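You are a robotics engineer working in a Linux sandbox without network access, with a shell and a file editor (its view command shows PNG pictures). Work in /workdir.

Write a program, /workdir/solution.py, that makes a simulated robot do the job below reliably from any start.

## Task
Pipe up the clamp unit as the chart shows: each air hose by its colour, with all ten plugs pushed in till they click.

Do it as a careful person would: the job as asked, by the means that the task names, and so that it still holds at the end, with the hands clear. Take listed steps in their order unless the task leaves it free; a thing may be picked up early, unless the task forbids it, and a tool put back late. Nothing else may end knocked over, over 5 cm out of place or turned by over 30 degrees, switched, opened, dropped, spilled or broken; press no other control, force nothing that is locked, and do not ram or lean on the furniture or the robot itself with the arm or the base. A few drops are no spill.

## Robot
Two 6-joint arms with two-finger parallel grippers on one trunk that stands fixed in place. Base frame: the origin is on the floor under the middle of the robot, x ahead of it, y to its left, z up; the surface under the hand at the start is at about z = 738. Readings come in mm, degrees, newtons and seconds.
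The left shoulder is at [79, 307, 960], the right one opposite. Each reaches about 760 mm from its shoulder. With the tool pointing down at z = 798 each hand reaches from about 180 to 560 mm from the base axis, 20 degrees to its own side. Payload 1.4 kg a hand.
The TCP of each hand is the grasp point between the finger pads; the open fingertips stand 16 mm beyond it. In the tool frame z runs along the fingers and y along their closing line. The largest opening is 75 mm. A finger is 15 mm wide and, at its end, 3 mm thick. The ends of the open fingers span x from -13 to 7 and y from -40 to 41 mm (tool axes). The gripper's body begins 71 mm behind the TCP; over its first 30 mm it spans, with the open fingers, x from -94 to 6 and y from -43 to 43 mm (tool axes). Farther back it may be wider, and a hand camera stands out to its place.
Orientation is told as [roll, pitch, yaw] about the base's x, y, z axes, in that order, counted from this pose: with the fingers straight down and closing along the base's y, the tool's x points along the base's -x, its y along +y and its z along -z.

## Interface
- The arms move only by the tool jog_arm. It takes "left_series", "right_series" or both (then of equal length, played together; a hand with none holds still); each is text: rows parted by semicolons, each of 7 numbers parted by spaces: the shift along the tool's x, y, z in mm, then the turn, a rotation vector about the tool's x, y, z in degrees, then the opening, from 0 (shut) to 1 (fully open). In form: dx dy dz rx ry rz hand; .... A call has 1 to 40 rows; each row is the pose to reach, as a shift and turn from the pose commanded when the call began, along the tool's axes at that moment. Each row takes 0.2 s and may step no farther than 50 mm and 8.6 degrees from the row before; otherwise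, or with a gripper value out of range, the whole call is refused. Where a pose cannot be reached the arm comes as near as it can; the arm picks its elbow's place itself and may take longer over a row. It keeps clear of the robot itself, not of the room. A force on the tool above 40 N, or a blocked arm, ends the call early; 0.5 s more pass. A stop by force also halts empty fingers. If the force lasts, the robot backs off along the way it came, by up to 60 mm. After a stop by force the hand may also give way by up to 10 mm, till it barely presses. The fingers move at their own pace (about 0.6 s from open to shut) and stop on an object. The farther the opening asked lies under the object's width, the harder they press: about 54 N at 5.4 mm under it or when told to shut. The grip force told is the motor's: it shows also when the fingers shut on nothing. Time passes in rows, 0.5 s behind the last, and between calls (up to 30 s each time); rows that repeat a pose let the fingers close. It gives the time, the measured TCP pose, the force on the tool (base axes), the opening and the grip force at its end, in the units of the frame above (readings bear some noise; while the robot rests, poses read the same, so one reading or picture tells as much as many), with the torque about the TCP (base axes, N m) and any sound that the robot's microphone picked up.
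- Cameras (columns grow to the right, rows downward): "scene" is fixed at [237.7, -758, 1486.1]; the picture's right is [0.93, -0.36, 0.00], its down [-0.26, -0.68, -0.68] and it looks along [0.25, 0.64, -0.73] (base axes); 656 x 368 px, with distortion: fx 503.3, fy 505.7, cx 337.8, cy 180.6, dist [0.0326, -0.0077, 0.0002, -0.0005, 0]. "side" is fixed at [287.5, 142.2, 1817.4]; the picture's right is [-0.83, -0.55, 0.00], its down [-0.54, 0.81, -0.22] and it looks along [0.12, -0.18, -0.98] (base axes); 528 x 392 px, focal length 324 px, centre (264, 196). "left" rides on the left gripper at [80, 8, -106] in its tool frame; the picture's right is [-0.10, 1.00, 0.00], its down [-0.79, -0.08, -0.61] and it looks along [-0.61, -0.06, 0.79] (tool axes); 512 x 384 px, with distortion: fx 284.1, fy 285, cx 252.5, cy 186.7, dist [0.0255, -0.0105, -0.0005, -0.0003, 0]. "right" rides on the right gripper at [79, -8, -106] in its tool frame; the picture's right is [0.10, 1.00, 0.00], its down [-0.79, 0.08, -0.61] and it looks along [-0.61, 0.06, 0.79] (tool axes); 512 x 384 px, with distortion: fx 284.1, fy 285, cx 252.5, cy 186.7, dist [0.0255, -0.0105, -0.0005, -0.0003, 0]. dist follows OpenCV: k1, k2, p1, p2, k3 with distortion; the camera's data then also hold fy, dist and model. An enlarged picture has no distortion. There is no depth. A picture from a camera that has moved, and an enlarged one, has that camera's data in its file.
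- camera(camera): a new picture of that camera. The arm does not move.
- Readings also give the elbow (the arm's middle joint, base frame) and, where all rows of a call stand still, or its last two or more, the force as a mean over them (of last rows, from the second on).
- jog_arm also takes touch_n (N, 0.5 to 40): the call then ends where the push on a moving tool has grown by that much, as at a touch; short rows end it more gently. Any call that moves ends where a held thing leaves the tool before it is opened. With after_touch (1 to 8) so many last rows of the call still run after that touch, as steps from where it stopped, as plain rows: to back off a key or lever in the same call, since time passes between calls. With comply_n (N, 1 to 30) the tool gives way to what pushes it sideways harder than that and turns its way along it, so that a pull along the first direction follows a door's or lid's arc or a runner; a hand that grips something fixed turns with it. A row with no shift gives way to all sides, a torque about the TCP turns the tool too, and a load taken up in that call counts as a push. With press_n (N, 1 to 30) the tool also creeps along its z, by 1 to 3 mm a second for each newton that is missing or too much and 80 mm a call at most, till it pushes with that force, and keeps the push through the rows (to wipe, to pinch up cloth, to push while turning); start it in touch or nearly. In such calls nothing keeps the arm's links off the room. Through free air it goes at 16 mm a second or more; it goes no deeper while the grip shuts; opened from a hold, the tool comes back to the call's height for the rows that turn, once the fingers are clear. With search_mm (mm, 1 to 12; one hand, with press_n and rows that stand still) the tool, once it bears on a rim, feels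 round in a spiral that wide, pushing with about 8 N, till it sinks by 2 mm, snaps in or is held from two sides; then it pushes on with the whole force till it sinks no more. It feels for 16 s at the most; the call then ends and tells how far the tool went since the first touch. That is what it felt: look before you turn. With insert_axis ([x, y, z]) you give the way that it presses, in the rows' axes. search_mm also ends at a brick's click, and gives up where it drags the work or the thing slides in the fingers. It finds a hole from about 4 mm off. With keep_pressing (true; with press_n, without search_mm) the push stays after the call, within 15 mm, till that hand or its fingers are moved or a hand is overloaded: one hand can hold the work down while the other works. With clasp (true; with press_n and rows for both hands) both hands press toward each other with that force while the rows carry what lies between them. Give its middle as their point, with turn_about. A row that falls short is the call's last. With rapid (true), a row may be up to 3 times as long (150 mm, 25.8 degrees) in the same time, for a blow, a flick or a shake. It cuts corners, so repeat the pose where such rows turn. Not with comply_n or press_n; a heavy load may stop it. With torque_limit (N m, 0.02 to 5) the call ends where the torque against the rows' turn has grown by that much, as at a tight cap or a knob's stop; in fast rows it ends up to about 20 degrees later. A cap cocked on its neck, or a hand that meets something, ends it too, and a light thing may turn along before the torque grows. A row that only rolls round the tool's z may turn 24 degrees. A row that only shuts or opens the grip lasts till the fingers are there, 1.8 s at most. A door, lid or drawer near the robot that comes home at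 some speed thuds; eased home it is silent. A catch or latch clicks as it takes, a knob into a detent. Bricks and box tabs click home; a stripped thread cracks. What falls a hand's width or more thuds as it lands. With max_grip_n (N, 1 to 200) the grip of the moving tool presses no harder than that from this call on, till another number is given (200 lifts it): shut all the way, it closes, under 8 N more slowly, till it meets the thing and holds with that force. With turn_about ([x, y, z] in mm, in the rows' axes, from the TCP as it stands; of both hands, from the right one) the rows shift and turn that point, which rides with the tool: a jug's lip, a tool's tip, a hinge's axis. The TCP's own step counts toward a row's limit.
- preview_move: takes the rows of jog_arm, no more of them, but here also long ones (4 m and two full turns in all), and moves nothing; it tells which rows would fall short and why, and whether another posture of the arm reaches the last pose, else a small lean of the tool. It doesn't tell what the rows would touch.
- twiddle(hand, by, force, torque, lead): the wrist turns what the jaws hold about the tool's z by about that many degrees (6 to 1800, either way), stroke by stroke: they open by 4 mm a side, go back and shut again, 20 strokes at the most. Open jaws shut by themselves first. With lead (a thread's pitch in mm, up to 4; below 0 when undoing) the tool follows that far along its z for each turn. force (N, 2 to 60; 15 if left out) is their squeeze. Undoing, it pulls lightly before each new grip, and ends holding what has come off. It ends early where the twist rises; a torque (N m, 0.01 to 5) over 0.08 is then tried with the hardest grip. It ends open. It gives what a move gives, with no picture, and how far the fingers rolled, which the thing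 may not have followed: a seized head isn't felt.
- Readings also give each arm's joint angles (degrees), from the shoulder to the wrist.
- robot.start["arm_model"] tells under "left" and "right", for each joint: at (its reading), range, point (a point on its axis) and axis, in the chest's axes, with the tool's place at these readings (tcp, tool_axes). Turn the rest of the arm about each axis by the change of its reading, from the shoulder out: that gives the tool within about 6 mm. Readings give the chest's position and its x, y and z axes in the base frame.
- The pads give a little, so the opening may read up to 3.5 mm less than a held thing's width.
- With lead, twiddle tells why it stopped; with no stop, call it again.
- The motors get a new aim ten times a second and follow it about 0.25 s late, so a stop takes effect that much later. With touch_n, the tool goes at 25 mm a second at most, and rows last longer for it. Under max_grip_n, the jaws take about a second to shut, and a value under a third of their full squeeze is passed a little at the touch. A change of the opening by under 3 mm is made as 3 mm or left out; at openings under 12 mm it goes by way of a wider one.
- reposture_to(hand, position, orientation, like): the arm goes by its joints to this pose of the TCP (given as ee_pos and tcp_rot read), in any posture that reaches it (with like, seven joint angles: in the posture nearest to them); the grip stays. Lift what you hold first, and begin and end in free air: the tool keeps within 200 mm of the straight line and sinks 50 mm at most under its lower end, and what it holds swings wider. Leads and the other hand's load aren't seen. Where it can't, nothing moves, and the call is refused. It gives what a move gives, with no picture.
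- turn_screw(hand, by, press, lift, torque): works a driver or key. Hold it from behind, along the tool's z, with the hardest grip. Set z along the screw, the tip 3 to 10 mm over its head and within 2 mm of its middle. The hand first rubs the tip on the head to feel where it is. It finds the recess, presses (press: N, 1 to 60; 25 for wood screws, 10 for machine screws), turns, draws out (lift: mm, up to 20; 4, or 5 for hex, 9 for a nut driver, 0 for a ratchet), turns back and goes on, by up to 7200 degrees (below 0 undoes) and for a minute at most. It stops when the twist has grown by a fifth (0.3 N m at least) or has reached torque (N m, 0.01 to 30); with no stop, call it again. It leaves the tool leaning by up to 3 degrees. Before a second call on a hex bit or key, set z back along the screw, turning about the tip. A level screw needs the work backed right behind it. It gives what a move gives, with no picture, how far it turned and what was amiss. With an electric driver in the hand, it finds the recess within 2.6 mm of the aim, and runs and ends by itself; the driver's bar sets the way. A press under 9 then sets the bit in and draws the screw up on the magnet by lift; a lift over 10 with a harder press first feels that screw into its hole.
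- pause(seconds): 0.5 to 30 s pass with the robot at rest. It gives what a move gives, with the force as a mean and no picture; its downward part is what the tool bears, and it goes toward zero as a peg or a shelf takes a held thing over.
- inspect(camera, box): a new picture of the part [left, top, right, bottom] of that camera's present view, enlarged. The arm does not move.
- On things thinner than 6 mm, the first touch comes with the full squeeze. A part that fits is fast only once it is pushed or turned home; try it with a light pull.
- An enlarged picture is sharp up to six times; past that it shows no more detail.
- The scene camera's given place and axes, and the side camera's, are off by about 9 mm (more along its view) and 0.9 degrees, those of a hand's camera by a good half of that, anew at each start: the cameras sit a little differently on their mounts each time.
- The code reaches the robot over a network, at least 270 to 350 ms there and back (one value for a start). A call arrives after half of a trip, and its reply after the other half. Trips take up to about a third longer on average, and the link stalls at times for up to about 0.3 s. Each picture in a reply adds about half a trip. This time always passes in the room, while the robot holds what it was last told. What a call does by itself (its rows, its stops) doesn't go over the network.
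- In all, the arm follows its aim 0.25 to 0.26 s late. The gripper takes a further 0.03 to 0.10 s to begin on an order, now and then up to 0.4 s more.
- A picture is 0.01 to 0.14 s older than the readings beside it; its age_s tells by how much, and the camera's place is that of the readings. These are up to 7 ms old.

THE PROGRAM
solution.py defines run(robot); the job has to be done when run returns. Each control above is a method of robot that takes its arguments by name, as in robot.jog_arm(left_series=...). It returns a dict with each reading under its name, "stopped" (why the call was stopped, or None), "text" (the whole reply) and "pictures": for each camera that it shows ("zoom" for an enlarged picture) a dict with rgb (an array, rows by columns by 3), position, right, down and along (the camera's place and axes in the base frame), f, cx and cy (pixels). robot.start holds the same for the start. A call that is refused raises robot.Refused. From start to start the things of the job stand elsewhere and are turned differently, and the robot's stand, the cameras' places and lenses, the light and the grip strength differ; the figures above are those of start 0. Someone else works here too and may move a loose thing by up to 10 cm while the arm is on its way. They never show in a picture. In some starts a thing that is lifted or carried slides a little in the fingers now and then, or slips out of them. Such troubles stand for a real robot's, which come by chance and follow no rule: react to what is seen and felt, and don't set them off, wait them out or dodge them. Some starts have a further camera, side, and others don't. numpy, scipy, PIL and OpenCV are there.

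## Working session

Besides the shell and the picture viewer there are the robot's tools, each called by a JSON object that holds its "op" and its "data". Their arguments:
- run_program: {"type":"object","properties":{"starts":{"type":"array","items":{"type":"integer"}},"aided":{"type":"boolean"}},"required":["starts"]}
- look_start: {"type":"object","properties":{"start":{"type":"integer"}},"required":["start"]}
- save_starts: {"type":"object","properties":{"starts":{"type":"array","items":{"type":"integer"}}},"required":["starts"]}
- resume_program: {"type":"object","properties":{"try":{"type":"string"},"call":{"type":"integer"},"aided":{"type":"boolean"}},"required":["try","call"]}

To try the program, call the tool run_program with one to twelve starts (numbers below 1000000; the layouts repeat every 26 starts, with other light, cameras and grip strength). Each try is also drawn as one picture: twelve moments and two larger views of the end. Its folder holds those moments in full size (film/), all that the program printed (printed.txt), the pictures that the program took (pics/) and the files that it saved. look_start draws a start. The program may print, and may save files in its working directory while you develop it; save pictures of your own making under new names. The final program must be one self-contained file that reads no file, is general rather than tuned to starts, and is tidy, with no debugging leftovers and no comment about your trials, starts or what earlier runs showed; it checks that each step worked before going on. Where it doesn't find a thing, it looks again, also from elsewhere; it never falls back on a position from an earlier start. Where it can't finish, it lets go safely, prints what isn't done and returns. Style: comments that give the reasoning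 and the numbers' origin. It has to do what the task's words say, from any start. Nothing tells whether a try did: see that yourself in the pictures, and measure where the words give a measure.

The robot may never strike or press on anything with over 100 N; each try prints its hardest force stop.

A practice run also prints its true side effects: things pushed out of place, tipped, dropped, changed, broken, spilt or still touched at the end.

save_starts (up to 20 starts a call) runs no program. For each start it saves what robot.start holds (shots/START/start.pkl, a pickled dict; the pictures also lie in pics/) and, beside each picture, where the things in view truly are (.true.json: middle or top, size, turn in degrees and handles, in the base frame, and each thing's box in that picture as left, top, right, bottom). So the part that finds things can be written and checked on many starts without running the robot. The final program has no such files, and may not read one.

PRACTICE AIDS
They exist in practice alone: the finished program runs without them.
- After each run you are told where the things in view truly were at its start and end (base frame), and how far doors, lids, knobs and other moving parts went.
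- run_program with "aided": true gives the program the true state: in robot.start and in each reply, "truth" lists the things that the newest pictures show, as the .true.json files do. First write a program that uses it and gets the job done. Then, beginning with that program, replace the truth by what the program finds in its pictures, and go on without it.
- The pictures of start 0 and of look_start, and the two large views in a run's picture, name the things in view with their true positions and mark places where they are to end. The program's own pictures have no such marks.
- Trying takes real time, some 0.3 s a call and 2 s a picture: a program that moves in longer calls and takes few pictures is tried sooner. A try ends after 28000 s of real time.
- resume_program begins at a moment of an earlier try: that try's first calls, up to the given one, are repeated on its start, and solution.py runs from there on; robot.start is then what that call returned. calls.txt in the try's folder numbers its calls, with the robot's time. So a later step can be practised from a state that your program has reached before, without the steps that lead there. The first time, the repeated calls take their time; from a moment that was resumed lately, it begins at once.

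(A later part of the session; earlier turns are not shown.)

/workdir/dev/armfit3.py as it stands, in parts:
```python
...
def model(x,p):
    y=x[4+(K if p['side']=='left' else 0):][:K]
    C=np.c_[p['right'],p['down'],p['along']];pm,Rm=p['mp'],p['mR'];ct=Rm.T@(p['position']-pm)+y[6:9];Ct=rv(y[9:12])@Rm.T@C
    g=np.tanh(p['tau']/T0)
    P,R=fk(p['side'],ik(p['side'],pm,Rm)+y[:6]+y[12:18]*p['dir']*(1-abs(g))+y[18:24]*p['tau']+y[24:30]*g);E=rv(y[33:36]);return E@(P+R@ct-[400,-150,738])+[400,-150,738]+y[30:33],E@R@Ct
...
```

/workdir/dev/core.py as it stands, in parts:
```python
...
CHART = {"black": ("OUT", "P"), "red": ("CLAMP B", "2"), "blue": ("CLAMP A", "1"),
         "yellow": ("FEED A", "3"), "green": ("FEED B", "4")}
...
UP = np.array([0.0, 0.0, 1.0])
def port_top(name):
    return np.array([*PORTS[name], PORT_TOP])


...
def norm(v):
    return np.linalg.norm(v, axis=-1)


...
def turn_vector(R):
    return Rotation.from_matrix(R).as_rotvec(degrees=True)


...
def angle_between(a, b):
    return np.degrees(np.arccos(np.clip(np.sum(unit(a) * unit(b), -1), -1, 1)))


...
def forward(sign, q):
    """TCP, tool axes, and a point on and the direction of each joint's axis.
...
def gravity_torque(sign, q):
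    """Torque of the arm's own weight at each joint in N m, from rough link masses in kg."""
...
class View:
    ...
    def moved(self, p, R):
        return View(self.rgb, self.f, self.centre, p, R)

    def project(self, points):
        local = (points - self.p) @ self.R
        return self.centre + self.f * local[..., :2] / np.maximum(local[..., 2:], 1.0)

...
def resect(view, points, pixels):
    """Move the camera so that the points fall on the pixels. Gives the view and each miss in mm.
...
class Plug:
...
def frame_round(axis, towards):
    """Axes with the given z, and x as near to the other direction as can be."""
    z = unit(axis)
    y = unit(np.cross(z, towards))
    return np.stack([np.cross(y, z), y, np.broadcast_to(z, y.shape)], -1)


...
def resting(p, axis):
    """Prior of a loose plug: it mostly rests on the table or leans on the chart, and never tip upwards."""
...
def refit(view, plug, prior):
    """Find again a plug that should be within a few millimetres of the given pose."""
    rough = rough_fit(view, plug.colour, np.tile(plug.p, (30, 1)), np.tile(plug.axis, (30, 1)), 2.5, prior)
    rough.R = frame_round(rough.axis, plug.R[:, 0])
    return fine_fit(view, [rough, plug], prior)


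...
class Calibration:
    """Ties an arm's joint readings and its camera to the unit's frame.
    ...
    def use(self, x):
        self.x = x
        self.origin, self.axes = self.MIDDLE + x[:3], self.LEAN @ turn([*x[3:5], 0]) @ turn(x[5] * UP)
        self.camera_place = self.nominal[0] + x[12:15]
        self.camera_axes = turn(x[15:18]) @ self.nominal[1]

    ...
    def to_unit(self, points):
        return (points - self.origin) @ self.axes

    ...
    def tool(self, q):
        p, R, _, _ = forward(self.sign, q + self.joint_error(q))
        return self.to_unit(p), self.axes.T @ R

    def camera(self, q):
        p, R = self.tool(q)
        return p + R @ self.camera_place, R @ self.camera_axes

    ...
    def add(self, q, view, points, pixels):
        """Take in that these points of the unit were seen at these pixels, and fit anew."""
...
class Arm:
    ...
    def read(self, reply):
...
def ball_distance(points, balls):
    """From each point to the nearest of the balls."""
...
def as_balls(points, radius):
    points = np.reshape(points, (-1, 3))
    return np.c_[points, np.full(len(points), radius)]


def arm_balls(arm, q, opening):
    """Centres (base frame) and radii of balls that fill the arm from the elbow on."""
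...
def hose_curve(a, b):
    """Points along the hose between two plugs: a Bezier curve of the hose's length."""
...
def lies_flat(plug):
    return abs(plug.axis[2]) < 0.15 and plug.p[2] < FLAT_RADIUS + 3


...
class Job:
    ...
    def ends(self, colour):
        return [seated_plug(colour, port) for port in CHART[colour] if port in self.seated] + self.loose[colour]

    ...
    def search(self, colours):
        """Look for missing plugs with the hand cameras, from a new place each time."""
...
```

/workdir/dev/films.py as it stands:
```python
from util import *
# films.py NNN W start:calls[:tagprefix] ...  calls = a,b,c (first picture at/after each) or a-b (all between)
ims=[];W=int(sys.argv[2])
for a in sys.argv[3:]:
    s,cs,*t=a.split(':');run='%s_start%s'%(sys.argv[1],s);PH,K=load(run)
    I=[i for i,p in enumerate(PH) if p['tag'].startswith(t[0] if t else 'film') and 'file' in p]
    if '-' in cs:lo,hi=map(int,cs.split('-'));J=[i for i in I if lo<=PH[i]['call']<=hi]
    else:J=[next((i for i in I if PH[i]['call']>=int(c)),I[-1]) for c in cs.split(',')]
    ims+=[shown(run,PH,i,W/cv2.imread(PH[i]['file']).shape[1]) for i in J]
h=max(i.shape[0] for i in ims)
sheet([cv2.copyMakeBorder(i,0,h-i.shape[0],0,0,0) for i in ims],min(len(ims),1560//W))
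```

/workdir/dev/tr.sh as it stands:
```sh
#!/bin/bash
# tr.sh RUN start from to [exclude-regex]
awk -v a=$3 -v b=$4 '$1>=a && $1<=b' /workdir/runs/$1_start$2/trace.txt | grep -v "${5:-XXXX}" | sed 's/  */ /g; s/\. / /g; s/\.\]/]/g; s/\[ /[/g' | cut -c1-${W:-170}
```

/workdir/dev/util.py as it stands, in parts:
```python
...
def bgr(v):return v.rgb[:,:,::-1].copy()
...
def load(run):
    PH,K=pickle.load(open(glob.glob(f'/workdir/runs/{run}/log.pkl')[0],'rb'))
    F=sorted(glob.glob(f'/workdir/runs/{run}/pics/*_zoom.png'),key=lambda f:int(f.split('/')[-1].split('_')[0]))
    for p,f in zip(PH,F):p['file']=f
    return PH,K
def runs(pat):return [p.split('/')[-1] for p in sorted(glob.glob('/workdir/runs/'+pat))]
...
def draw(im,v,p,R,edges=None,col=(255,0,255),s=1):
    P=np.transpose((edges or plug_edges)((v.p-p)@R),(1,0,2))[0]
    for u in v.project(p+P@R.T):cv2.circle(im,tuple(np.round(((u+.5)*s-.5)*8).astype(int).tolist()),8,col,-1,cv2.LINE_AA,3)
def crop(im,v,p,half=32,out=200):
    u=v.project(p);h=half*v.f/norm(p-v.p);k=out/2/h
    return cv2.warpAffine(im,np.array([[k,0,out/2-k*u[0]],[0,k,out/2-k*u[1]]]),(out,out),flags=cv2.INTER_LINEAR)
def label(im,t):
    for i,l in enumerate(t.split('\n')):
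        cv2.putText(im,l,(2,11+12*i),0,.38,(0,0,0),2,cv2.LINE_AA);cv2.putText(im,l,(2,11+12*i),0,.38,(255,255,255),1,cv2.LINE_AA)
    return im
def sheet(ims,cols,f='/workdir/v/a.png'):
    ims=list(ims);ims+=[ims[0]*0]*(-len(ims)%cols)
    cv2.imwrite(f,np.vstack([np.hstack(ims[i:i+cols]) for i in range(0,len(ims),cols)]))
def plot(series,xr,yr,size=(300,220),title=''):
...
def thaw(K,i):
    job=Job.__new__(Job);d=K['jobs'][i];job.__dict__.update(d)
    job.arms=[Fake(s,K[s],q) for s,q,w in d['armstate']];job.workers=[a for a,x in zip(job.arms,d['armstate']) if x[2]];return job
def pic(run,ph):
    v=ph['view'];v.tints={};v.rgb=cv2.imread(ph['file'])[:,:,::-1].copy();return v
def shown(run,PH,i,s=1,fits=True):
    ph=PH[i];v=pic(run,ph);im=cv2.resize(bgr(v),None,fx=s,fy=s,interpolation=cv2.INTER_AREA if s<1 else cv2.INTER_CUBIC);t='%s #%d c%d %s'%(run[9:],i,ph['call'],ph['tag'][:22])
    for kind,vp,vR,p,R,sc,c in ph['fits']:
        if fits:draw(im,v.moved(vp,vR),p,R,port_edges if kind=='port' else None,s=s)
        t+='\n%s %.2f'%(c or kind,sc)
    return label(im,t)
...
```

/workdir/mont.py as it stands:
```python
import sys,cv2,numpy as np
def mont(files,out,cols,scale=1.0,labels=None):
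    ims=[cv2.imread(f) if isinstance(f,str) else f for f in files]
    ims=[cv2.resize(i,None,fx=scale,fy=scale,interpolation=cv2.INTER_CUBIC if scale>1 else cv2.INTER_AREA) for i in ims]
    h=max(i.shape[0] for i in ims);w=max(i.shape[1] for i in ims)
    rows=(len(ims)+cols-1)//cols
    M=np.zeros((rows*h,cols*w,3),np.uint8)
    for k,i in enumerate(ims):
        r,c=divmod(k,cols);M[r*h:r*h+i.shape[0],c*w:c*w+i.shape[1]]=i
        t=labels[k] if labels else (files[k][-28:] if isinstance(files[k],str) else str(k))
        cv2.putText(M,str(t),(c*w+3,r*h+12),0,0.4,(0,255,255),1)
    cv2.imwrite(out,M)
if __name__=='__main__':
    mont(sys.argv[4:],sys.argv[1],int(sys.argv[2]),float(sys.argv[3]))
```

```bash
cd /workdir/dev; cat > t_cal3.py <<'E'
from util import *
class C2(Calibration):
    SPREAD=np.r_[Calibration.SPREAD,.4,.4]
    def joint_error(self,q):
        t=gravity_torque(self.sign,q);return self.x[6:12]+(1+self.x[18])*self.DROOP_PER_TORQUE*t+(1+self.x[19])*self.SLACK*np.tanh(t/.2)
for run,s in [('032_start8','left'),('032_start8','right'),('032_start17','right'),('032_start102','right'),('032_start12','right'),('032_start119','right')]:
    PH,K=load(run);m0=K[s]
    S=[(q,[p['view'] for p in PH if p['side']==s and np.allclose(p['q'],q)][0],pts,px) for q,_,pts,px in m0.sightings]
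    for cls,drop in((Calibration,None),(C2,None))+((Calibration,6),(C2,6))*((run,s)==('032_start8','left')):
        m=cls(m0.sign,*m0.nominal);m.use(np.r_[m0.x,np.zeros(len(m.SPREAD)-18)])
        for i,x in enumerate(S):
            if i!=drop:m.add(*x)
        print(run[9:],s[0],' '.join('%.1f'%(norm(v.moved(*m.camera(q)).project(pts)-px).mean()) for q,v,pts,px in S),'|',' '.join('%.1f'%np.sqrt(np.mean((w@(v.moved(*m.camera(q)).project(pts)-px).ravel())**2)) for q,v,pts,px,w in m.sightings),m.x[3:5],m.x[7:12],m.x[18:])
        if drop:
            q,v,pts,px=S[6];w=resect(v.moved(*m.camera(q)),pts,px)[0];print(w.p-m.camera(q)[0],turn_vector(w.R@m.camera(q)[1].T),forward(-1,q)[2])
E
python3 t_cal3.py; W=130 ./tr.sh 032 8 0 50 survey | grep " l "
```

```text
8 l 3.1 1.0 2.1 3.4 2.4 3.4 15.9 6.5 4.7 | 1.4 0.9 1.1 0.9 0.9 2.2 2.2 1.1 1.3 [-0.3 -0.8] [ 0.9 -1.5  4.4 -0.9 -2.6] []
8 l 3.1 1.0 2.1 3.1 2.1 3.2 16.0 6.5 4.6 | 1.4 0.9 1.1 0.9 0.9 2.1 2.2 1.1 1.3 [-0.3 -0.8] [ 0.9 -1.6  4.2 -0.9 -2.6] [-0.3  0.6]
8 l 1.3 1.2 2.1 0.6 1.4 0.8 22.5 2.6 2.2 | 0.8 0.7 0.4 0.7 0.8 1.7 0.5 0.6 [ 0.  -0.3] [ 0.1 -0.1  4.2 -1.  -2.3] []
[-16.   -3.4   0.7] [-0.2  0.5 -0.4] [[  60.   300.   960.2]
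 [  74.5  286.3  960.2]
 [ 262.8  108.1 1010.1]
 [ 446.   -65.3 1008.8]
 [ 449.5  -68.6  934.7]
 [ 449.5  -68.6  934.7]]
8 l 1.3 1.2 2.1 0.6 1.4 0.8 22.6 2.7 2.1 | 0.8 0.7 0.4 0.7 0.8 1.7 0.5 0.6 [ 0.  -0.3] [ 0.1 -0.1  4.1 -1.  -2.3] [-0.1  0.1]
[-16.   -3.4   0.7] [-0.2  0.5 -0.4] [[  60.   300.   960.2]
 [  74.5  286.3  960.2]
 [ 262.8  108.1 1010.1]
 [ 446.   -65.3 1008.8]
 [ 449.5  -68.6  934.7]
 [ 449.5  -68.6  934.7]]
8 r 1.3 1.2 3.8 1.2 2.2 1.7 2.2 1.3 0.6 | 0.4 0.4 0.6 0.7 1.3 0.7 0.6 0.5 0.6 [-0.2 -0.6] [-0.3 -0.5  3.4  2.4 -0.8] []
8 r 1.3 0.8 3.7 1.3 2.4 2.0 2.1 1.6 0.8 | 0.4 0.4 0.5 0.7 1.3 0.7 0.5 0.5 0.6 [-0.2 -0.6] [-0.2 -0.4  3.4  2.4 -0.8] [-0.2 -0.2]
17 r 1.0 2.4 0.6 0.8 1.6 1.3 0.6 0.6 0.9 | 0.5 0.6 0.7 0.3 0.4 0.4 0.4 0.3 0.4 [0. 0.] [ 0.1 -0.1 -0.9 -0.3 -2.7] []
17 r 1.0 2.5 0.6 0.9 1.4 1.2 0.4 0.4 1.0 | 0.5 0.6 0.7 0.3 0.4 0.4 0.4 0.3 0.4 [-0.   0.1] [ 0.  -0.1 -0.9 -0.3 -2.7] [0.2 0. ]
102 r 1.8 0.9 1.1 3.8 1.7 1.4 1.7 1.7 1.0 | 0.5 0.4 0.6 0.8 0.6 0.4 0.7 0.5 0.4 [ 0. -0.] [-0.3  0.6  2.6 -1.6  0.2] []
102 r 1.6 1.7 0.7 2.9 2.4 1.8 2.6 1.3 1.1 | 0.5 0.4 0.6 0.6 0.6 0.4 0.8 0.4 0.4 [ 0. -0.] [-0.1  0.6  2.5 -1.6  0.2] [ 0.1 -0.6]
12 r 0.8 1.4 0.6 1.0 1.7 1.6 5.1 1.3 2.8 | 0.5 0.7 0.5 0.5 0.5 0.6 1.1 0.7 0.6 [ 0.1 -0.2] [ 0.3 -0.5  3.2 -0.4  0.6] []
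12 r 0.8 1.4 0.6 0.9 1.9 1.7 5.0 1.4 2.8 | 0.5 0.7 0.5 0.5 0.5 0.6 1.1 0.7 0.5 [ 0.1 -0.2] [ 0.2 -0.5  3.2 -0.4  0.6] [-0.1  0.3]
119 r 2.1 2.1 3.1 1.8 2.0 0.5 1.3 2.8 2.4 | 0.6 0.4 0.5 0.7 0.5 0.4 0.4 0.6 0.6 [-0.3 -0.2] [-0.   0.5 -1.6 -0.5  4.2] []
119 r 2.1 2.1 3.1 1.8 1.9 0.5 1.3 2.8 2.5 | 0.6 0.4 0.5 0.7 0.5 0.4 0.4 0.6 0.6 [-0.3 -0.1] [-0.1  0.5 -1.6 -0.5  4.2] [ 0.2 -0. ]
 3 5 move go<park<prepare 1 l [25 -51 122 80 90 0] [-203 258 291] err [-2.3 1.6 3 ]
 30 73 move go<search_unit<calibrate 1 l [53 28 59 82 78 43] [-17 135 288] err [-1.7 -0.2 -0.6]
 32 77 move go<calibrate<prepare 1 l [26 23 110 40 44 24] [39 237 157] err [0.5 1.9 -0.8]
 34 81 move go<calibrate<prepare 1 l [68 39 82 25 85 80] [6 -43 136] err [-3.7 -0.3 3.7]
 36 84 move go<calibrate<prepare 1 l [76 7 116 21 101 80] [-62 65 180] err [-0.6 0.4 2.9]
 38 88 move go<calibrate<prepare 1 l [39 20 150 -40 46 109] [-2 151 127] err [-0 -0 -3]
 40 92 move go<calibrate<prepare 1 l [36 41 89 48 38 112] [96 119 156] err [-0.9 -0.7 1.7]
 42 96 move go<calibrate<prepare 1 l [43 79 25 72 30 53] [110 38 133] err [1 -0.1 3.1]
 44 103 move go<calibrate<prepare 1 l [72 39 83 25 74 -88] [27 -38 131] err [0.7 -0.1 -3.2]
 46 107 move go<calibrate<prepare 1 l [83 -1 145 -14 104 -97] [-41 111 171] err [2.9 0.3 1.7]
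 48 113 move go<park<prepare 1 l [22 -52 122 80 88 -3] [-153 428 295] err [-2.3 2.9 1.8]
```

```bash
cd /workdir/dev; cat > t_push.py <<'E'
from util import *
import re
rows=[]
for run in runs(sys.argv[1]):
    PH,K=load(run);L=open('/workdir/runs/%s/trace.txt'%run).read().split('\n');C={c['n']:c for c in K['calls']};cur=[];snap=False
    for l in L+['0 0 end']:
        m=re.search(r'^ *(\d+).*press (\d+) (\w+) F \[(.*)\] tip z (\S+) lean (\S+)',l)
        if "'snap'" in l:snap=True
        if m:cur.append((int(m[1]),int(m[2]),m[3],np.array(m[4].split(),float),float(m[5]),float(m[6])))
        elif cur and '!call' not in l:
            if len(cur)>2:
                t=max(cur,key=lambda c:c[1]);c0=C.get(cur[0][0]-2);c1=C[cur[-1][0]];M=K[c1['side']]
                if c0:
                    (p0,R0),(p1,R1)=M.tool(c0['q']),M.tool(c1['q']);B=frame_round(UP,R0[:,2])
                    rows.append((t[1]+50*(not snap),run[9:],t[0],c0['q'].round().astype(int),turn_vector(R1@R0.T)@B,(p1-p0)@B))
            cur=[];snap=False
rows.sort(key=lambda r:-r[0])
for r in rows[:14]:print(*r)
for f in(16,19):
    A=np.array([np.r_[r[4],r[5]] for r in rows if r[0]==f]);print(f,len(A),A.mean(0),A.std(0))
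for r in rows:
    if r[3][4]>125 and r[0]<22:print(*r)
E
python3 t_push.py '032_*'; W=130 ./tr.sh 032 12 795 807 hold
```

```text
84 8 184 [  48   52   82   61   28 -108] [ 0.9 -1.4  0.9] [0.3 0.1 2. ]
84 8 400 [  39   55   74   63   35 -109] [ 0.5 -0.1  0.1] [0.9 0.3 1.6]
84 8 425 [  39   55   75   63   34 -109] [ 0.6 -0.6  0.6] [-0.1  0.2  1.7]
84 8 454 [  39   59   68   71   34 -115] [ 0.5 -0.8  0.6] [-0.5  0.5  2.1]
84 8 819 [ 48  69  46  63  31 -90] [ 1.4 -2.   0. ] [ 0.7 -0.1  3.8]
84 8 865 [ 48  51  86  13  31 -56] [ 1.7 -1.7 -0.5] [0.3 0.2 2.2]
78 4 496 [ 48  32 125 -25 139  29] [-2.9 -0.5  0. ] [ 0.3  1.2 -4.1]
34 12 804 [ 47  33 117  -9 137  41] [-0.5  1.  -0.3] [  0.1  -1.1 -10.4]
22 21 209 [  7  24 159 -56  43 -26] [-1.8  1.3 -0.2] [ 1.3  0.  -8.9]
22 21 473 [ -3  17 151 -19  36 -51] [-1.5  0.1  2.1] [ 1.8 -0.5 -9.9]
22 7 346 [ -7  12 158  -2  26 -74] [-1.8  0.1  1.4] [ 0.3 -0.5 -8.5]
22 8 341 [   8   15  149   28   25 -108] [-0.9  0.8  0.6] [ 1.5 -1.4 -9.9]
22 8 713 [  -1    3  156   30   34 -105] [-1.6  0.2  0.5] [ 0.2  0.  -9.1]
19 102 134 [ 14   8 152  36 149 113] [ 0.2 -0.2 -0.3] [ 0.7  0.5 -9.9]
16 63 [ 0.1 -0.3  0.   1.2  0.1 -8.1] [0.6 0.3 0.2 0.6 0.6 0.9]
19 34 [ 0.1 -0.1 -0.1  1.2  0.1 -9. ] [0.8 0.3 0.3 0.5 0.7 0.5]
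19 102 134 [ 14   8 152  36 149 113] [ 0.2 -0.2 -0.3] [ 0.7  0.5 -9.9]
19 102 300 [ 24  13 150  32 153 108] [ 1.1  0.8 -0.7] [ 1.6 -0.5 -8.1]
19 119 94 [ 26  22 135  26 151  94] [ 0.  -0.2  0.1] [ 0.1 -0.7 -9.2]
19 119 384 [ 25  18 142  29 153 100] [-1.2 -0.   0.2] [ 0.8 -0.4 -9.8]
19 119 644 [ 25  21 133  14 146  76] [-0.  -0.3  0.3] [ 1.3 -0.9 -9.8]
19 14 597 [ 42  32 128 -28 138  35] [-1.6 -0.7 -0.4] [ 0.8  0.2 -8.9]
19 17 540 [ 51  71  44  62 154  90] [ 0.8 -0.7  0.1] [ 0.7  0.6 -8.5]
19 17 702 [ 37  32 118 -10 136  44] [ 0.3  0.  -0.3] [ 1.2  1.  -9.3]
19 20 655 [ 44  30 133 -34 136  28] [ 1.1  0.4 -0.2] [ 1.9 -0.3 -8.4]
19 20 778 [ 41  31 132 -37 130  24] [-0.9  0.  -0.2] [ 1.   0.  -9.2]
19 24 331 [ 61  54  75  50 148  94] [ 0.4 -0.5 -0.5] [ 2.2  1.  -8.4]
19 8 636 [  1  10 151  29 146 105] [ 0.9 -0.5  0.2] [ 1.7 -0.1 -9.8]
16 102 473 [ 32  28 123  40 148 102] [ 1.6  0.1 -0.4] [ 1.3  0.6 -9.2]
16 102 806 [ 30  17 139  25 150  95] [-0.  -0.8 -0.1] [ 0.5  1.  -7.3]
16 119 187 [ 27  37 105  46 148  99] [-0.8  0.1  0.3] [ 2.1 -0.4 -9.3]
16 119 489 [ 28  36 107  28 149  81] [-0.9 -0.3  0.2] [ 0.5 -0.8 -7.6]
16 12 146 [ 43  30 130 -29 137  31] [-0.6  0.2 -0.2] [ 1.1 -0.2 -7. ]
16 14 333 [ 32  27 143 -44 135  28] [-0.8  0.2  0. ] [ 2.7  1.7 -8.5]
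16 14 804 [ 47  38 117 -20 144  39] [-0.7 -0.4  0.3] [ 1.5 -0.  -8.6]
16 17 135 [ 45  62  62  65 152 102] [ 0.6  0.  -0.2] [ 1.4  0.7 -8.2]
16 17 378 [ 47  66  49  68 147  98] [ 0.  -0.6  0.1] [ 0.4  0.7 -6.9]
16 17 815 [ 32  28 133 -30 131  30] [0.4 0.3 0.1] [ 1.2  0.8 -9.2]
16 20 115 [ 53  65  53  71 147  99] [ 0.3 -0.5 -0.3] [ 1.3  0.5 -8.5]
16 20 305 [ 57  69  46  68 151  92] [ 0.4 -2.   0.5] [ 0.1  0.9 -8.1]
16 20 484 [ 57  47  93   7 146  53] [-0.3  0.1  0.2] [ 0.7  0.2 -7.9]
16 21 106 [ 57  39 111  42 153 104] [-0.  -0.1 -0. ] [ 0.7  0.5 -8.7]
16 21 302 [ 59  41 104  43 148 101] [ 0.5 -0.1 -0. ] [ 0.9  0.9 -9.3]
16 24 169 [ 57  36 121 -22 139  41] [-1.2 -0.2  0. ] [ 1.6 -0.3 -9. ]
16 24 473 [ 60  43 104  -2 143  50] [-0.6  0.1  0.3] [ 2.  -0.5 -8.9]
16 4 154 [ 55  43  93  13 141  50] [-0.9 -0.3  0.7] [ 2.5  0.5 -8.3]
16 4 322 [ 53  37 116 -20 144  33] [-1.1 -0.8  0.3] [ 1.3  0.2 -6.7]
16 4 659 [ 44  32 125 -23 134  32] [ 0.6  0.  -0.3] [ 1.3  0.  -8.4]
795 1494 port [-1.1 -0.2 -1.9] f0.80 TIP [-0.4 0.4 -2.4] lean [0.9 0.3] F [-0.6 2.1 4.8]
796 1497 press 8 True F [1.4 -0.7 6.9] tip z -9.4 lean 2.0
797 1499 press 12 True F [1.4 -1.2 12.8] tip z -12.5 lean 2.5
798 1500 press 16 True F [-0.4 0.6 19.6] tip z -14.5 lean 2.8
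799 1502 press 19 True F [0.4 1.2 22 ] tip z -16.5 lean 3.1
800 1504 press 22 True F [2.2 -1.1 22.9] tip z -21.3 lean 3.6
801 1506 press 25 True F [0.2 2.5 27.3] tip z -22.2 lean 3.7
802 1508 press 28 True F [-0.3 1.9 31.3] tip z -23.1 lean 3.8
803 1509 press 31 True F [-1.1 1.8 32.3] tip z -23.5 lean 3.9
804 1511 !call 804 jog_arm {'heard': 'snap'}
804 1511 press 34 True F [-2.8 -1.1 32 ] tip z -30.7 lean 4.2
805 1514 press 12 True F [-0.3 0.2 19.8] tip z -20.8 lean 2.9
806 1516 press 3 True F [-3.5 2.6 8.9] tip z -17.3 lean 2.4
807 1518 press 0 True F [-2.8 1.1 2.3] tip z -15.1 lean 2.0
```

```bash
cd /workdir/dev; W=250 ./tr.sh 032 2 332 342 "hold\|survey"; W=250 ./tr.sh 032 21 513 526 "hold\|survey"; W=150 ./tr.sh 032 2 205 218 "survey"; cat > t_rt.py <<'E'
from util import *
X=[]
for run in runs('03[12]_*'):
    PH,K=load(run);last=None
    for j in K['jobs']:
        for c in CHART:
            a=[p for p in CHART[c] if p in j['seated']]
            if len(a)==1 and j['loose'][c]:
                p=j['loose'][c][0];d=(p.p-port_top(a[0]))*[1,1,0]
                if p.score>.7:X.append((norm(d),angle_between(p.axis,UP),angle_between(-d,p.axis*[1,1,0])))
X=np.array(X);sheet([plot([(X[:,0],X[:,1],(255,0,0),0)],(100,300),(0,90),(500,300),'tilt vs r 100..300'),plot([(X[:,0],X[:,2],(255,0,0),0)],(100,300),(0,90),(500,300),'azimuth diff')],2)
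E
python3 t_rt.py
```

```text
332 594 !call 332 jog_arm {'heard': 'snap'}
332 594 press 19 True F [1.4 3 19.2] tip z -16.5 lean 1.3
333 596 press 8 True F [2.3 -0.4 11.7] tip z -14.8 lean 0.5
334 598 press 2 True F [1 -0.2 6.5] tip z -13.3 lean 0.2
335 600 press 0 True F [-0.6 -0.2 1.2] tip z -12.6 lean 0.3
337 604 move let_go<handle<step 1 r [0 26 131 37 22 -106] [95 -178 81] err [8.7 6.3 -3.1]
338 607 ## !call 338 jog_arm {'stopped': 'stopped in row 5 (right hand): the force on the tool passed its limit at 46 N (the readings are from after the stop); the commanded pose is now the measured one'}
339 608 ## the right arm was stopped on its way
513 932 choose cost 214/214 op 43 [-3 0 11.5] [43 70 50 66 137 95] [132 62 24] {}
513 932 ## taking the green hose to port FEED B with the right arm
515 942 move go<approach<handle 3 r [46 69 44 76 137 97] [111 85 66] err [-5.3 2.2 -2.1]
516 942 look #259 p[132.8 62.1 24 ] tilt 26 az 54 s0.51 in tool [-27.8 3.1 -29.2]
517 946 move approach<handle<step 1 r [43 68 50 67 133 93] [123 75 45] err [-0.3 0.6 -2.5]
521 952 move let_go<handle<step 1 r [43 66 44 75 133 93] [120 76 85] err [-1.8 0.4 -4.3]
521 952 ## the green plug is not seen where it was
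522 955 ## !call 522 jog_arm {'stopped': 'stopped in row 7 (right hand): the force on the tool passed its limit at 40 N (the readings are from after the stop); the commanded pose is now the measured one'}
523 956 ## the right arm was stopped on its way
524 959 ## !call 524 jog_arm {'stopped': 'stopped in row 6 (right hand): the force on the tool passed its limit at 40 N (the readings are from after the stop); the commanded pose is now the measured one'}
525 960 ## the right arm was stopped on its way
526 963 ## !call 526 jog_arm {'stopped': 'stopped in row 6 (right hand): the force on the tool passed its limit at 48 N (the readings are from after the stop); the commanded pose is now the measured one'}
205 380 choose cost 14/14 op 38 [-3 -0 11.5] [31 65 67 58 120 -74] [254 188 8] {'blue': ['red']}
205 380 ## taking the yellow hose to port 3 with the left arm
207 394 move go<approach<handle 1 l [32 62 63 65 119 -72] [254 170 56] err [0.1 -1.1 -2 ]
208 394 look #115 p[254.1 186.8 8.9] tilt 89 az 92 s0.86 in tool [-35 2.7 -11.2]
209 397 move approach<handle<step 1 l [31 64 65 62 120 -73] [254 176 34] err [0 -0.8 -0.8]
211 397 look #117 p[254.4 189.5 8.5] tilt 89 az 92 s0.88 in tool [-13.9 -0 -8 ]
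212 401 creep [-0.9 0 3.3 -4 0 -1.3] err [1.7 -1.9 0.6]
213 401 look #118 p[254.7 189.6 8.9] tilt 90 az 92 s0.87 in tool [-0.6 -0.4 -1.7]
215 404 hold #119 [-0.3 0.1 -3.7] slant 60.9 y 0.6 s0.80 w16.9
216 411 ## !call 216 jog_arm {'heard': 'thud'}
216 411 move raise_hose<set_in<handle 3 l [39 40 45 84 114 -83] [253 90 296] err [0 1.1 -2.9]
218 411 hold #121 [-0.1 0.1 -3.8] slant 60.4 y 0.1 s0.76 w16.8
```

View /workdir/v/a.png

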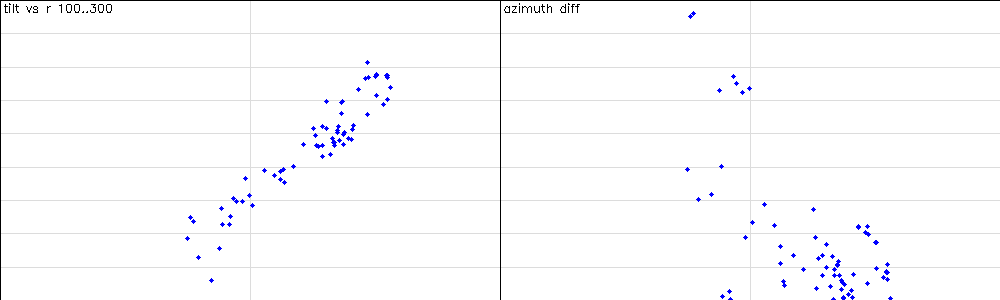

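```bash
cd /workdir/dev; cat > t_cross.py <<'E'
from util import *
# for each 'go' call: least gap between arm balls and finished arches (radius 3)
for run in runs(sys.argv[1]):
    PH,K=load(run);out=[]
    for c in K['calls']:
        if not c['tag'].startswith('move'):continue
        J=[i for i,j in enumerate(K['jobs']) if j['n']>=c['n']]
        if not J or J[0]==0:continue
        job=thaw(K,J[0] if 'park' in c['tag'] else J[0]-1);arm=job.arms[c['side']=='right']
        done=[k for k in CHART if set(CHART[k])<=job.seated]
        if not done:continue
        q=np.linspace(c['cmd'][:-1],c['cmd'][1:],4,axis=1).reshape(-1,6);C,r=arm_balls(arm,q+arm.model.joint_error(q),25);C=arm.model.to_unit(C)
        for k in done:
            g=ball_distance(C,as_balls(hose_curve(*job.ends(k)[:2]),3))-r;i,b=np.unravel_index(g.argmin(),g.shape)
            if g.min()<-2:out.append('%d:%s:%s b%d %.0f@%d/%d'%(c['n'],c['tag'].split('<')[-1][:5],k[:3],b,g.min(),i//4,len(q)//4))
    print(run[9:],' | '.join(out))
E
python3 t_cross.py '032_*'; python3 films.py 032 520 2:310,340 21:513
```

```text
102 541:park:blu b22 -4@5/19 | 1084:appro:red b36 -3@26/30 | 1124:appro:gre b37 -12@18/22 | 1128:appro:gre b37 -11@13/17 | 1131:handl:gre b37 -10@0/78 | 1146:appro:red b37 -7@24/28
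119 
12 338:relay:bla b39 -6@0/28 | 646:relay:bla b39 -5@0/30 | 975:appro:blu b5 -3@19/23 | 1067:appro:bla b34 -8@18/22 | 1070:handl:bla b3 -11@0/8 | 1081:appro:blu b5 -4@21/25 | 1100:handl:blu b5 -7@1/7
14 695:step:yel b5 -8@30/38 | 707:step:bla b41 -10@6/10 | 708:step:bla b41 -5@3/37
17 516:set_i:bla b36 -3@0/30 | 612:step:bla b4 -8@23/37
2 309:carry:gre b32 -8@29/33 | 312:set_i:gre b33 -14@1/9 | 337:handl:gre b32 -13@3/8
20 
21 502:handl:bla b29 -5@0/8 | 502:handl:yel b39 -25@0/8 | 515:appro:red b0 -14@22/26 | 515:appro:blu b37 -3@22/26 | 517:handl:red b0 -10@0/10 | 521:handl:blu b5 -4@4/8
24 
4 571:step:bla b5 -9@26/39 | 805:step:yel b39 -11@7/11 | 806:step:yel b39 -6@0/35
7 523:park:red b26 -6@0/26
8 842:set_i:red b19 -10@0/13
```

View /workdir/v/a.png

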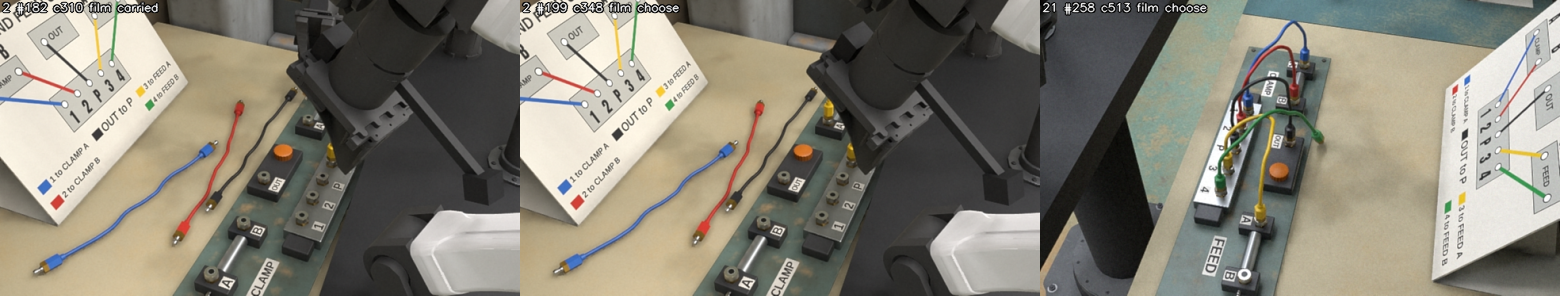

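```bash
cd /workdir/dev; cat > t_round.py <<'E'
from util import *
import re
for run in runs(sys.argv[1]):
    L=open('/workdir/runs/%s/trace.txt'%run).read().split('\n')
    for i,l in enumerate(L):
        if sys.argv[2] in l:
            j=max(k for k in range(i) if 'choose cost' in L[k]);sq=lambda s:re.sub(r'\.\d','',re.sub(' +',' ',s)).replace('. ',' ').replace('[ ','[').replace('.]',']')
            print(run[9:],sq(L[j])[:100].split('{')[0],L[j+1].split('##')[1][:22])
            looks=[x for x in L[j:i] if ' look #' in x]
            print('     ',sq(looks[0].split(' p')[1].split('in tool')[0]) if looks else '','->',sq(looks[-1].split(' p')[1].split('in tool')[0]) if looks else '',' '.join(sq(x.split('in tool ')[1]) for x in looks[-6:]))
E
python3 t_round.py '032_*' 'get round'
```

```text
102 665 1170 choose cost 558/216 op 26 [-3 -0 11] [-10 32 146 -47 141 94] [232 26 15] p[141 -214 33 ] ti  shifting the yellow h
      [238 24 11] tilt 91 az 99 s01  -> [227 -104 10] tilt 97 az -168 s00  [-12 4 -45] [-14 2 -43] [-13 3 -41] [-16 -2 -37] [-16 -1 -36 ] [-27 10 28]
102 1058 1849 choose cost 444/116 op 31 [-3 0 11] [-54 27 137 -13 41 -109] [250 -93 13] p[155 -201 33 ]   shifting the yellow h
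      [250 -93 12] tilt 67 az -2 s00  -> [246 36 10] tilt 79 az -7 s04  [-16 -3 -66] [-14 1 -60] [-13 5 -57] [-14 10 -55] [-20 13 -53] [-46 27 -39]
102 1082 1891 choose cost 797/468 op 31 [-3 0 11] [-13 26 131 -6 130 107] [235 29 13] p[155 -201 33 ] ti  shifting the yellow h
      [234 29 11] tilt 67 az 37 s07  -> [228 28 11] tilt 93 az 91 s09  [-30 7 -82] [-57 -7 -25]
102 1096 1921 choose cost 851/522 op 31 [-3 -0 11] [-14 26 131 -6 130 107] [235 28 14] p[155 -201 33 ] t  shifting the yellow h
      [234 28 12] tilt 67 az 38 s08  -> [254 -86 10] tilt 82 az 6 s08  [-10 0 -55] [-9 -2 -52] [-7 -4 -50] [-9 -8 -51] [-13 -13 -50] [-15 -21 -51]
119 240 400 choose cost 81/78 op 31 [-3 -0 11] [-15 73 36 66 78 105] [198 -175 12] p[141 122 28 ] tilt 4  shifting the yellow h
      [190 -177 17] tilt 64 az -45 s07  -> [170 -224 12] tilt 65 az -35 s05  [-10 1 -55] [-8 0 -46] [-7 -0 -46] [-6 -2 -45] [-7 -4 -45] [-9 -3 -45]
12 487 885 choose cost 57/21 op 20 [-3 -4 12] [6 69 50 36 91 -89] [221 222 8] p[140 410 13] tilt 90 az   shifting the blue hos
      [221 222 8] tilt 90 az 87 s08  -> [277 207 8] tilt 97 az 60 s05  [-14 8 -31] [-12 8 -28] [-13 7 -29 ] [-13 7 -28] [-13 7 -27] [-13 7 -27]
12 974 1749 choose cost 97/97 op 38 [-3 0 11] [6 59 66 32 56 -32] [132 72 24]   taking the yellow hos
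      [131 70 23] tilt 25 az 129 s09  -> [151 69 22] tilt 34 az 102 s09  [-5 -5 -14] [-0 -4 -0] [-2 -1 0] [-3 -1 2] [-5 -1 3 ] [-5 -2 3]
14  65 105 choose cost 38/38 op 43 [-3 0 11] [14 64 59 66 99 -56] [53 104 11]   taking the black hose
      [53 104 15] tilt 74 az 132 s02  -> [53 101 14] tilt 74 az 132 s02  [-11 4 -2] [-10 4 -2 ] [-10 4 -2 ] [-10 4 -1] [-10 5 -1] [-10 5 -1]
14 717 1284 choose cost 74/14 op 20 [-3 -4 11] [19 73 42 46 94 -82] [191 30 8] p[140 410 13] tilt 90 az  shifting the green ho
      [191 29 8] tilt 90 az 73 s02  -> [208 9 13] tilt 115 az 65 s02  [-8 9 -24 ] [-8 9 -21] [-8 10 -21] [-8 10 -21] [-7 9 -22] [-8 8 -20]
17 201 366 choose cost 138/35 op 20 [-3 4 13] [10 74 44 34 98 -73] [221 -188 8] p[140 -310 13] tilt 90   shifting the red hose
      [222 -187 8] tilt 90 az -88 s00  -> [234 -173 11] tilt 111 az -86 s00  [-6 -11 -26] [-6 -11 -24] [-6 -11 -24] [-6 -12 -21 ] [-7 -12 -21 ] [-7 -12 -22 ]
20 562 967 choose cost 49/35 op 20 [-3 -4 13] [18 72 48 31 95 -84] [217 212 8] p[140 410 13] tilt 90 az  shifting the blue hos
      [218 213 8] tilt 90 az 83 s03  -> [237 213 11 ] tilt 102 az 79 s06  [-8 10 -32] [-8 10 -31] [-8 10 -29] [-7 10 -29] [-7 11 -31] [-8 12 -30 ]
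21 482 866 choose cost 39/39 op 38 [-3 -0 11] [7 53 99 4 30 -106] [173 -8 24]   taking the green hose
      [171 -5 23] tilt 26 az 27 s04  -> [130 81 33] tilt 29 az 46 s06  [-5 -1 -4] [-11 -0 -2] [-23 -11 -3] [-24 -17 -2] [-21 -7 0] [-30 -4 -0]
4 749 1275 choose cost 82/31 op 20 [-3 4 12] [21 77 34 56 109 -39] [132 -173 8] p[188 -310 13] tilt 90  shifting the green ho
      [132 -168 8] tilt 90 az -121 s01  -> [136 -171 13 ] tilt 116 az -124 s06  [-9 -10 -36] [-8 -12 -32] [-8 -12 -31] [-11 -13 -28] [-11 -12 -28] [-11 -13 -28]
4 775 1327 choose cost 114/63 op 20 [-2 4 12] [13 75 32 59 82 -46] [132 -178 8] p[188 -310 13] tilt 90  shifting the green ho
      [131 -173 8] tilt 90 az -119 s04  -> [130 -173 13] tilt 116 az -123 s00  [-12 -7 -36] [-13 -9 -29] [-14 -9 -29] [-14 -8 -29] [-14 -8 -28] [-14 -8 -28]
7 229 405 choose cost 131/131 op 43 [-4 4 13] [34 58 77 42 121 -29] [201 -72 13]   taking the yellow hos
      [211 -93 13] tilt 68 az -44 s04  -> [214 -144 11] tilt 97 az 5 s09  [-22 -8 -52] [-52 4 -5] [-39 -0 -10] [-23 -2 -6] [-35 -47 16]
8  63 113 choose cost 11/11 op 38 [-3 0 11] [47 70 56 65 119 -58] [177 295 8]   taking the blue hose 
      [173 303 4] tilt 90 az 94 s06  -> [174 304 3] tilt 90 az 94 s04  [-3 4 3] [-3 4 3] [-3 4 3] [-3 4 3] [-3 4 3 ] [-3 4 2 ]
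8 475 900 choose cost 64/64 op 32 [-3 -0 11] [28 43 121 -17 27 -106] [126 235 21]   taking the red hose t
      [123 235 19 ] tilt 43 az 51 s09  -> [110 274 18] tilt 48 az 56 s01  [-4 2 -4] [-6 2 -3] [-4 3 -2] [-6 6 -3] [-7 6 -3] [-9 7 -3]
8 927 1772 choose cost 76/76 op 43 [-3 0 11] [23 46 99 42 34 -104] [120 164 23]   taking the black hose
      [119 165 22] tilt 30 az 45 s05  -> [100 217 23] tilt 44 az 59 s06  [-10 -1 -2] [-9 0 -2] [-7 3 -2 ] [-5 5 -1] [-5 8 -2] [-13 14 -4]
```

```bash
cd /workdir/dev; python3 t_plan.py 032 2:0 2:98 8:0 8:297 8:597 102:0 102:259 119:0; cat t_land.py; python3 t_land.py '032_*'
```

```text
2:0 {'bla': 178, 'red': 178, 'blu': 116, 'yel': 215, 'gre': 108} 4.0+1.9s Shift green right 9/3 [ 16.  69.  49.  65.  89. -76.]
2:98 {'bla': 178, 'red': 178, 'blu': 116, 'yel': 215, 'gre': 108} 4.1+0.6s Grasp green right 6/6 [ 15.  66.  66.  59. 120. -67.]
8:0 {'bla': 1228, 'red': 901, 'blu': 801, 'yel': 2508, 'gre': 801} 3.7+1.0s Grasp blue left 11/11 [ 47.  70.  56.  65. 119. -58.]
8:297 {'bla': 1228, 'red': 819, 'yel': 2508, 'gre': 801} 1.4+1.6s Grasp red right 7/7 [  8.  42. 113.  16.  60. 106.]
8:597 {'bla': 1215, 'yel': 2501, 'gre': 793} 0.5+1.0s Grasp green right 111/111 [  6.  58.  82.  55. 115. -56.]
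102:0 {'bla': 326, 'red': 286, 'blu': 292, 'yel': 300, 'gre': 285} 3.1+0.2s Grasp green right 15/15 [-41.  63.  68.  50. 124. -82.]
102:259 {'bla': 325, 'red': 285, 'blu': 291, 'yel': 284} 1.3+0.4s Grasp yellow right 6/6 [-23.  66.  61.  62. 118. -65.]
119:0 {'bla': 194, 'red': 194, 'blu': 244, 'yel': 194, 'gre': 194} 3.6+2.4s Grasp red left 7/7 [-21.  69.  54.  70. 116. -53.]
from util import *
az=lambda v:np.degrees(np.arctan2(v[1],v[0]))
for run in runs(sys.argv[1]):
    PH,K=load(run);seen=set();o=[]
    for j0,j in zip(K['jobs'],K['jobs'][1:]):
        new=j['seated']-j0['seated']
        for c,ps in CHART.items():
            if len(new&set(ps))==1 and len(j['seated']&set(ps))==1:
                f=list(new)[0];C=[x for x in K['calls'] if j0['n']<x['n']<j['n'] and 'carry' in x['tag']];h=ideal_hold(c,58)
                W=[h.out_of(*K[x['side']].tool(x['q'])) for x in C];k=next(i for i,w in enumerate(W) if w.p[2]<115);w=W[max(k-1,0)]
                e=w.p+hanging_end(w.axis)-port_top(f)*[1,1,0];side=az(-K[C[k]['side']].tool(C[k]['q'])[1][:,2])
                t='%s%s h%.0f lean%.0f>%.0f aim%.0f'%(f[0]+f[-1:][:len(f)>1],C[0]['side'][0],side,angle_between(w.axis,UP),az(w.axis),az(e))
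                if j['loose'][c]:p=j['loose'][c][0];d=p.p-port_top(f);t+=' GOT%+.0f r%.0f t%.0f'%(az(d)-az(e),norm(d[:2]),angle_between(p.axis,UP))
                o.append(t)
    print(run[9:],' | '.join(o))
102 4r h140 lean40>-34 aim-20 GOT+3 r228 t44 | 3r h152 lean35>-34 aim-35 GOT-9 r12 t54 | 1r h160 lean44>-10 aim-10 GOT+5 r232 t45 | 2r h164 lean44>-9 aim-0 GOT-4 r235 t71
119 2l h-172 lean37>50 aim32 GOT-18 r238 t48 | 3l h-168 lean33>-39 aim-50 GOT+14 r219 t81 | 1l h-168 lean35>48 aim51 GOT-15 r234 t44 | 4l h-180 lean35>-26 aim-47 GOT+4 r233 t49 | Pl h-180 lean43>25 aim20 GOT-2 r241 t51
12 Pl h-169 lean41>55 aim45 GOT+11 r227 t46 | 2l h124 lean40>55 aim49 GOT-36 r198 t37 | 1l h136 lean48>67 aim53 GOT-55 r192 t25 | 3l h-169 lean32>-82 aim-52 GOT+96 r193 t31
14 Pl h112 lean48>36 aim29 GOT-52 r210 t38 | 2l h-168 lean39>51 aim40 GOT-17 r221 t47 | 1l h128 lean39>62 aim53 GOT+7 r229 t46 | 3l h-172 lean35>-79 aim-53 GOT+1 r228 t60 | 4l h-173 lean29>-90 aim-55 GOT+22 r213 t42
17 Pr h140 lean33>-40 aim-24 GOT+7 r239 t49 | 2r h143 lean27>73 aim35 GOT+5 r201 t28 | 1r h152 lean24>89 aim45 GOT-38 r194 t24 | 3r h168 lean41>-61 aim-50 GOT+27 r247 t56 | 4r h172 lean48>-64 aim-52 GOT+18 r232 t44
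2 4r h-52 lean39>13 aim33 GOT+16 r226 t50 | 3l h56 lean41>-32 aim-38 GOT-8 r219 t41 | Pl h52 lean36>-16 aim-16 GOT-24 r225 t45 | 2l h60 lean38>-33 aim-34 GOT-15 r194 t36
20 Pr h139 lean38>-35 aim-6 GOT-1 r241 t52 | 2r h148 lean20>46 aim44 GOT-8 r237 t50 | 3l h-164 lean24>-95 aim-51 GOT+4 r230 t47 | 4r h173 lean47>-66 aim-53 GOT+14 r231 t45 | 1l h-172 lean40>66 aim53 GOT-27 r229 t43
21 Pr h140 lean37>55 aim38 GOT-8 r226 t46 | 3r h-120 lean46>-62 aim-50 GOT+34 r206 t39 | 2r h144 lean41>73 aim50 GOT-5 r223 t46 | 1l h108 lean50>20 aim-9 GOT+34 r213 t35 | 4r h-116 lean55>-58 aim-51 GOT+77 r193 t25
24 Pl h-176 lean42>52 aim38 GOT-13 r213 t39 | 2r h151 lean26>30 aim50 GOT-24 r230 t52 | 3l h-172 lean29>-96 aim-53 GOT-4 r237 t47 | 1l h124 lean40>60 aim52 GOT-5 r222 t46 | 4r h-120 lean52>-49 aim-49 GOT+22 r212 t36
4 Pl h-164 lean39>47 aim15 GOT-8 r233 t47 | 2l h-168 lean43>61 aim54 GOT-27 r204 t39 | 1l h-168 lean43>58 aim53 GOT-34 r217 t40 | 3r h172 lean47>-65 aim-52 GOT+40 r229 t52 | 4r h-124 lean39>-60 aim-54 GOT+52 r192 t23
7 Pr h-80 lean46>31 aim24 GOT+17 r212 t39 | 3r h-96 lean44>-28 aim-26 GOT+19 r203 t87 | 4r h-108 lean42>-56 aim-50 GOT+54 r187 t27 | 2l h92 lean51>22 aim22 GOT-42 r189 t28 | 1l h84 lean40>8 aim-9 GOT-15 r189 t23
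8 1l h43 lean34>-12 aim-24 GOT-35 r235 t50 | 2r h-64 lean36>48 aim47 GOT+9 r234 t47 | FBr h97 lean39>-66 aim-49 | Pr h-72 lean42>24 aim24 GOT+29 r234 t46
```

View /workdir/v/a.png

```text
The path /workdir/v/a.png does not exist. Please provide a valid path.
```

```bash
cd /workdir/dev; cat > t_air.py <<'E'
from util import *
def loose(p,axis):return resting(p,axis)*[.08,1]
ims=[]
for run in runs(sys.argv[1]):
    PH,K=load(run);n=0;seen=[]
    for i,p in enumerate(PH):
        F=[f for f in p['fits'] if f[0]=='plug']
        if p['side'] in('scene','side') and F and F[-1][5]>.5:
            f=F[-1];w=Plug(f[6],f[3],f[4],f[5])
            if any(norm(w.p-s)<10 for s in seen):continue
            seen.append(w.p)
            if lies_flat(w) and len(seen)%4:continue
            v=pic(run,p);g=refit(v,w,loose)
            if norm(g.p-w.p)>8 and g.score>w.score+.02:
                print(run[9:],p['call'],p['side'],w.colour,w.p.round(),'%.2f'%w.score,'->',g.p.round(),'%.2f'%g.score,'tilt %.0f'%angle_between(g.axis,UP))
                im=bgr(v);draw(im,v,g.p,g.R);ims.append(label(crop(im,v,g.p,40,190),'%s %d'%(run[9:],p['call'])))
            n+=1
    print(run,n)
sheet(ims,8)
E
time python3 t_air.py '032_*'
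```

```text
032_start102 16
119 202 scene yellow [ 178. -174.   11.] 0.60 -> [ 167. -179.   23.] 0.63 tilt 90
119 236 scene yellow [ 198. -175.   12.] 0.60 -> [ 190. -179.   19.] 0.64 tilt 94
032_start119 13
032_start12 17
032_start14 11
17 555 scene blue [192. 114.  32.] 0.66 -> [189. 104.  40.] 0.74 tilt 24
032_start17 13
2 152 scene green [148.  78.  23.] 0.81 -> [142.  89.  36.] 0.87 tilt 49
032_start2 7
032_start20 11
21 65 side blue [ 27. 144.  12.] 0.76 -> [ 22. 135.  37.] 0.89 tilt 90
032_start21 9
24 63 scene black [601. 357.  19.] 0.57 -> [587. 339.  24.] 0.59 tilt 128
24 575 scene blue [ 13. 148.  27.] 0.52 -> [  3. 109.  43.] 0.54 tilt 5
032_start24 16
032_start4 12
7 60 side black [41. 48. 14.] 0.73 -> [39. 61. 28.] 0.81 tilt 82
7 120 side red [23. 10. 15.] 0.63 -> [21. 32. 36.] 0.86 tilt 88
032_start7 12
032_start8 7
real	0m42.194s
user	0m41.645s
sys	0m0.330s
```

```bash
cd /workdir/dev; W=200 ./tr.sh 032 2 492 545 "hold\|move\|press"; python3 - <<'E'
from util import *
run='032_start2';PH,K=load(run)
I=[i for i,p in enumerate(PH) if 494<=p['call']<=514];print([(PH[i]['call'],PH[i]['side']) for i in I])
ims=[cv2.resize(shown(run,PH,i,.6),(310,190)) for i in I][-15:];sheet(ims,5)
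E
```

```text
509 915 survey red ['p[127 -100.9 22.5] tilt 36 az -66 s0.61']
510 915 choose cost 6/6 op 32 [-3 -0 11.5] [31 36 106 40 66 -81] [127 -101 23] {}
510 915 ## taking the red hose to port CLAMP B with the right arm
514 929 ## the red plug is not seen where it was
542 958 survey red ['p[140.8 -155 27.5] tilt 12 az -99 s0.53']
543 958 choose cost 10/10 op 32 [-3 0 11.5] [11 26 132 6 46 -61] [141 -155 28] {}
543 958 ## taking the red hose to port CLAMP B with the right arm
[(494, 'scene'), (495, 'side'), (498, 'left'), (500, 'left'), (502, 'left'), (503, 'left'), (507, 'right'), (508, 'right'), (509, 'scene'), (510, 'scene'), (512, 'right')]
```

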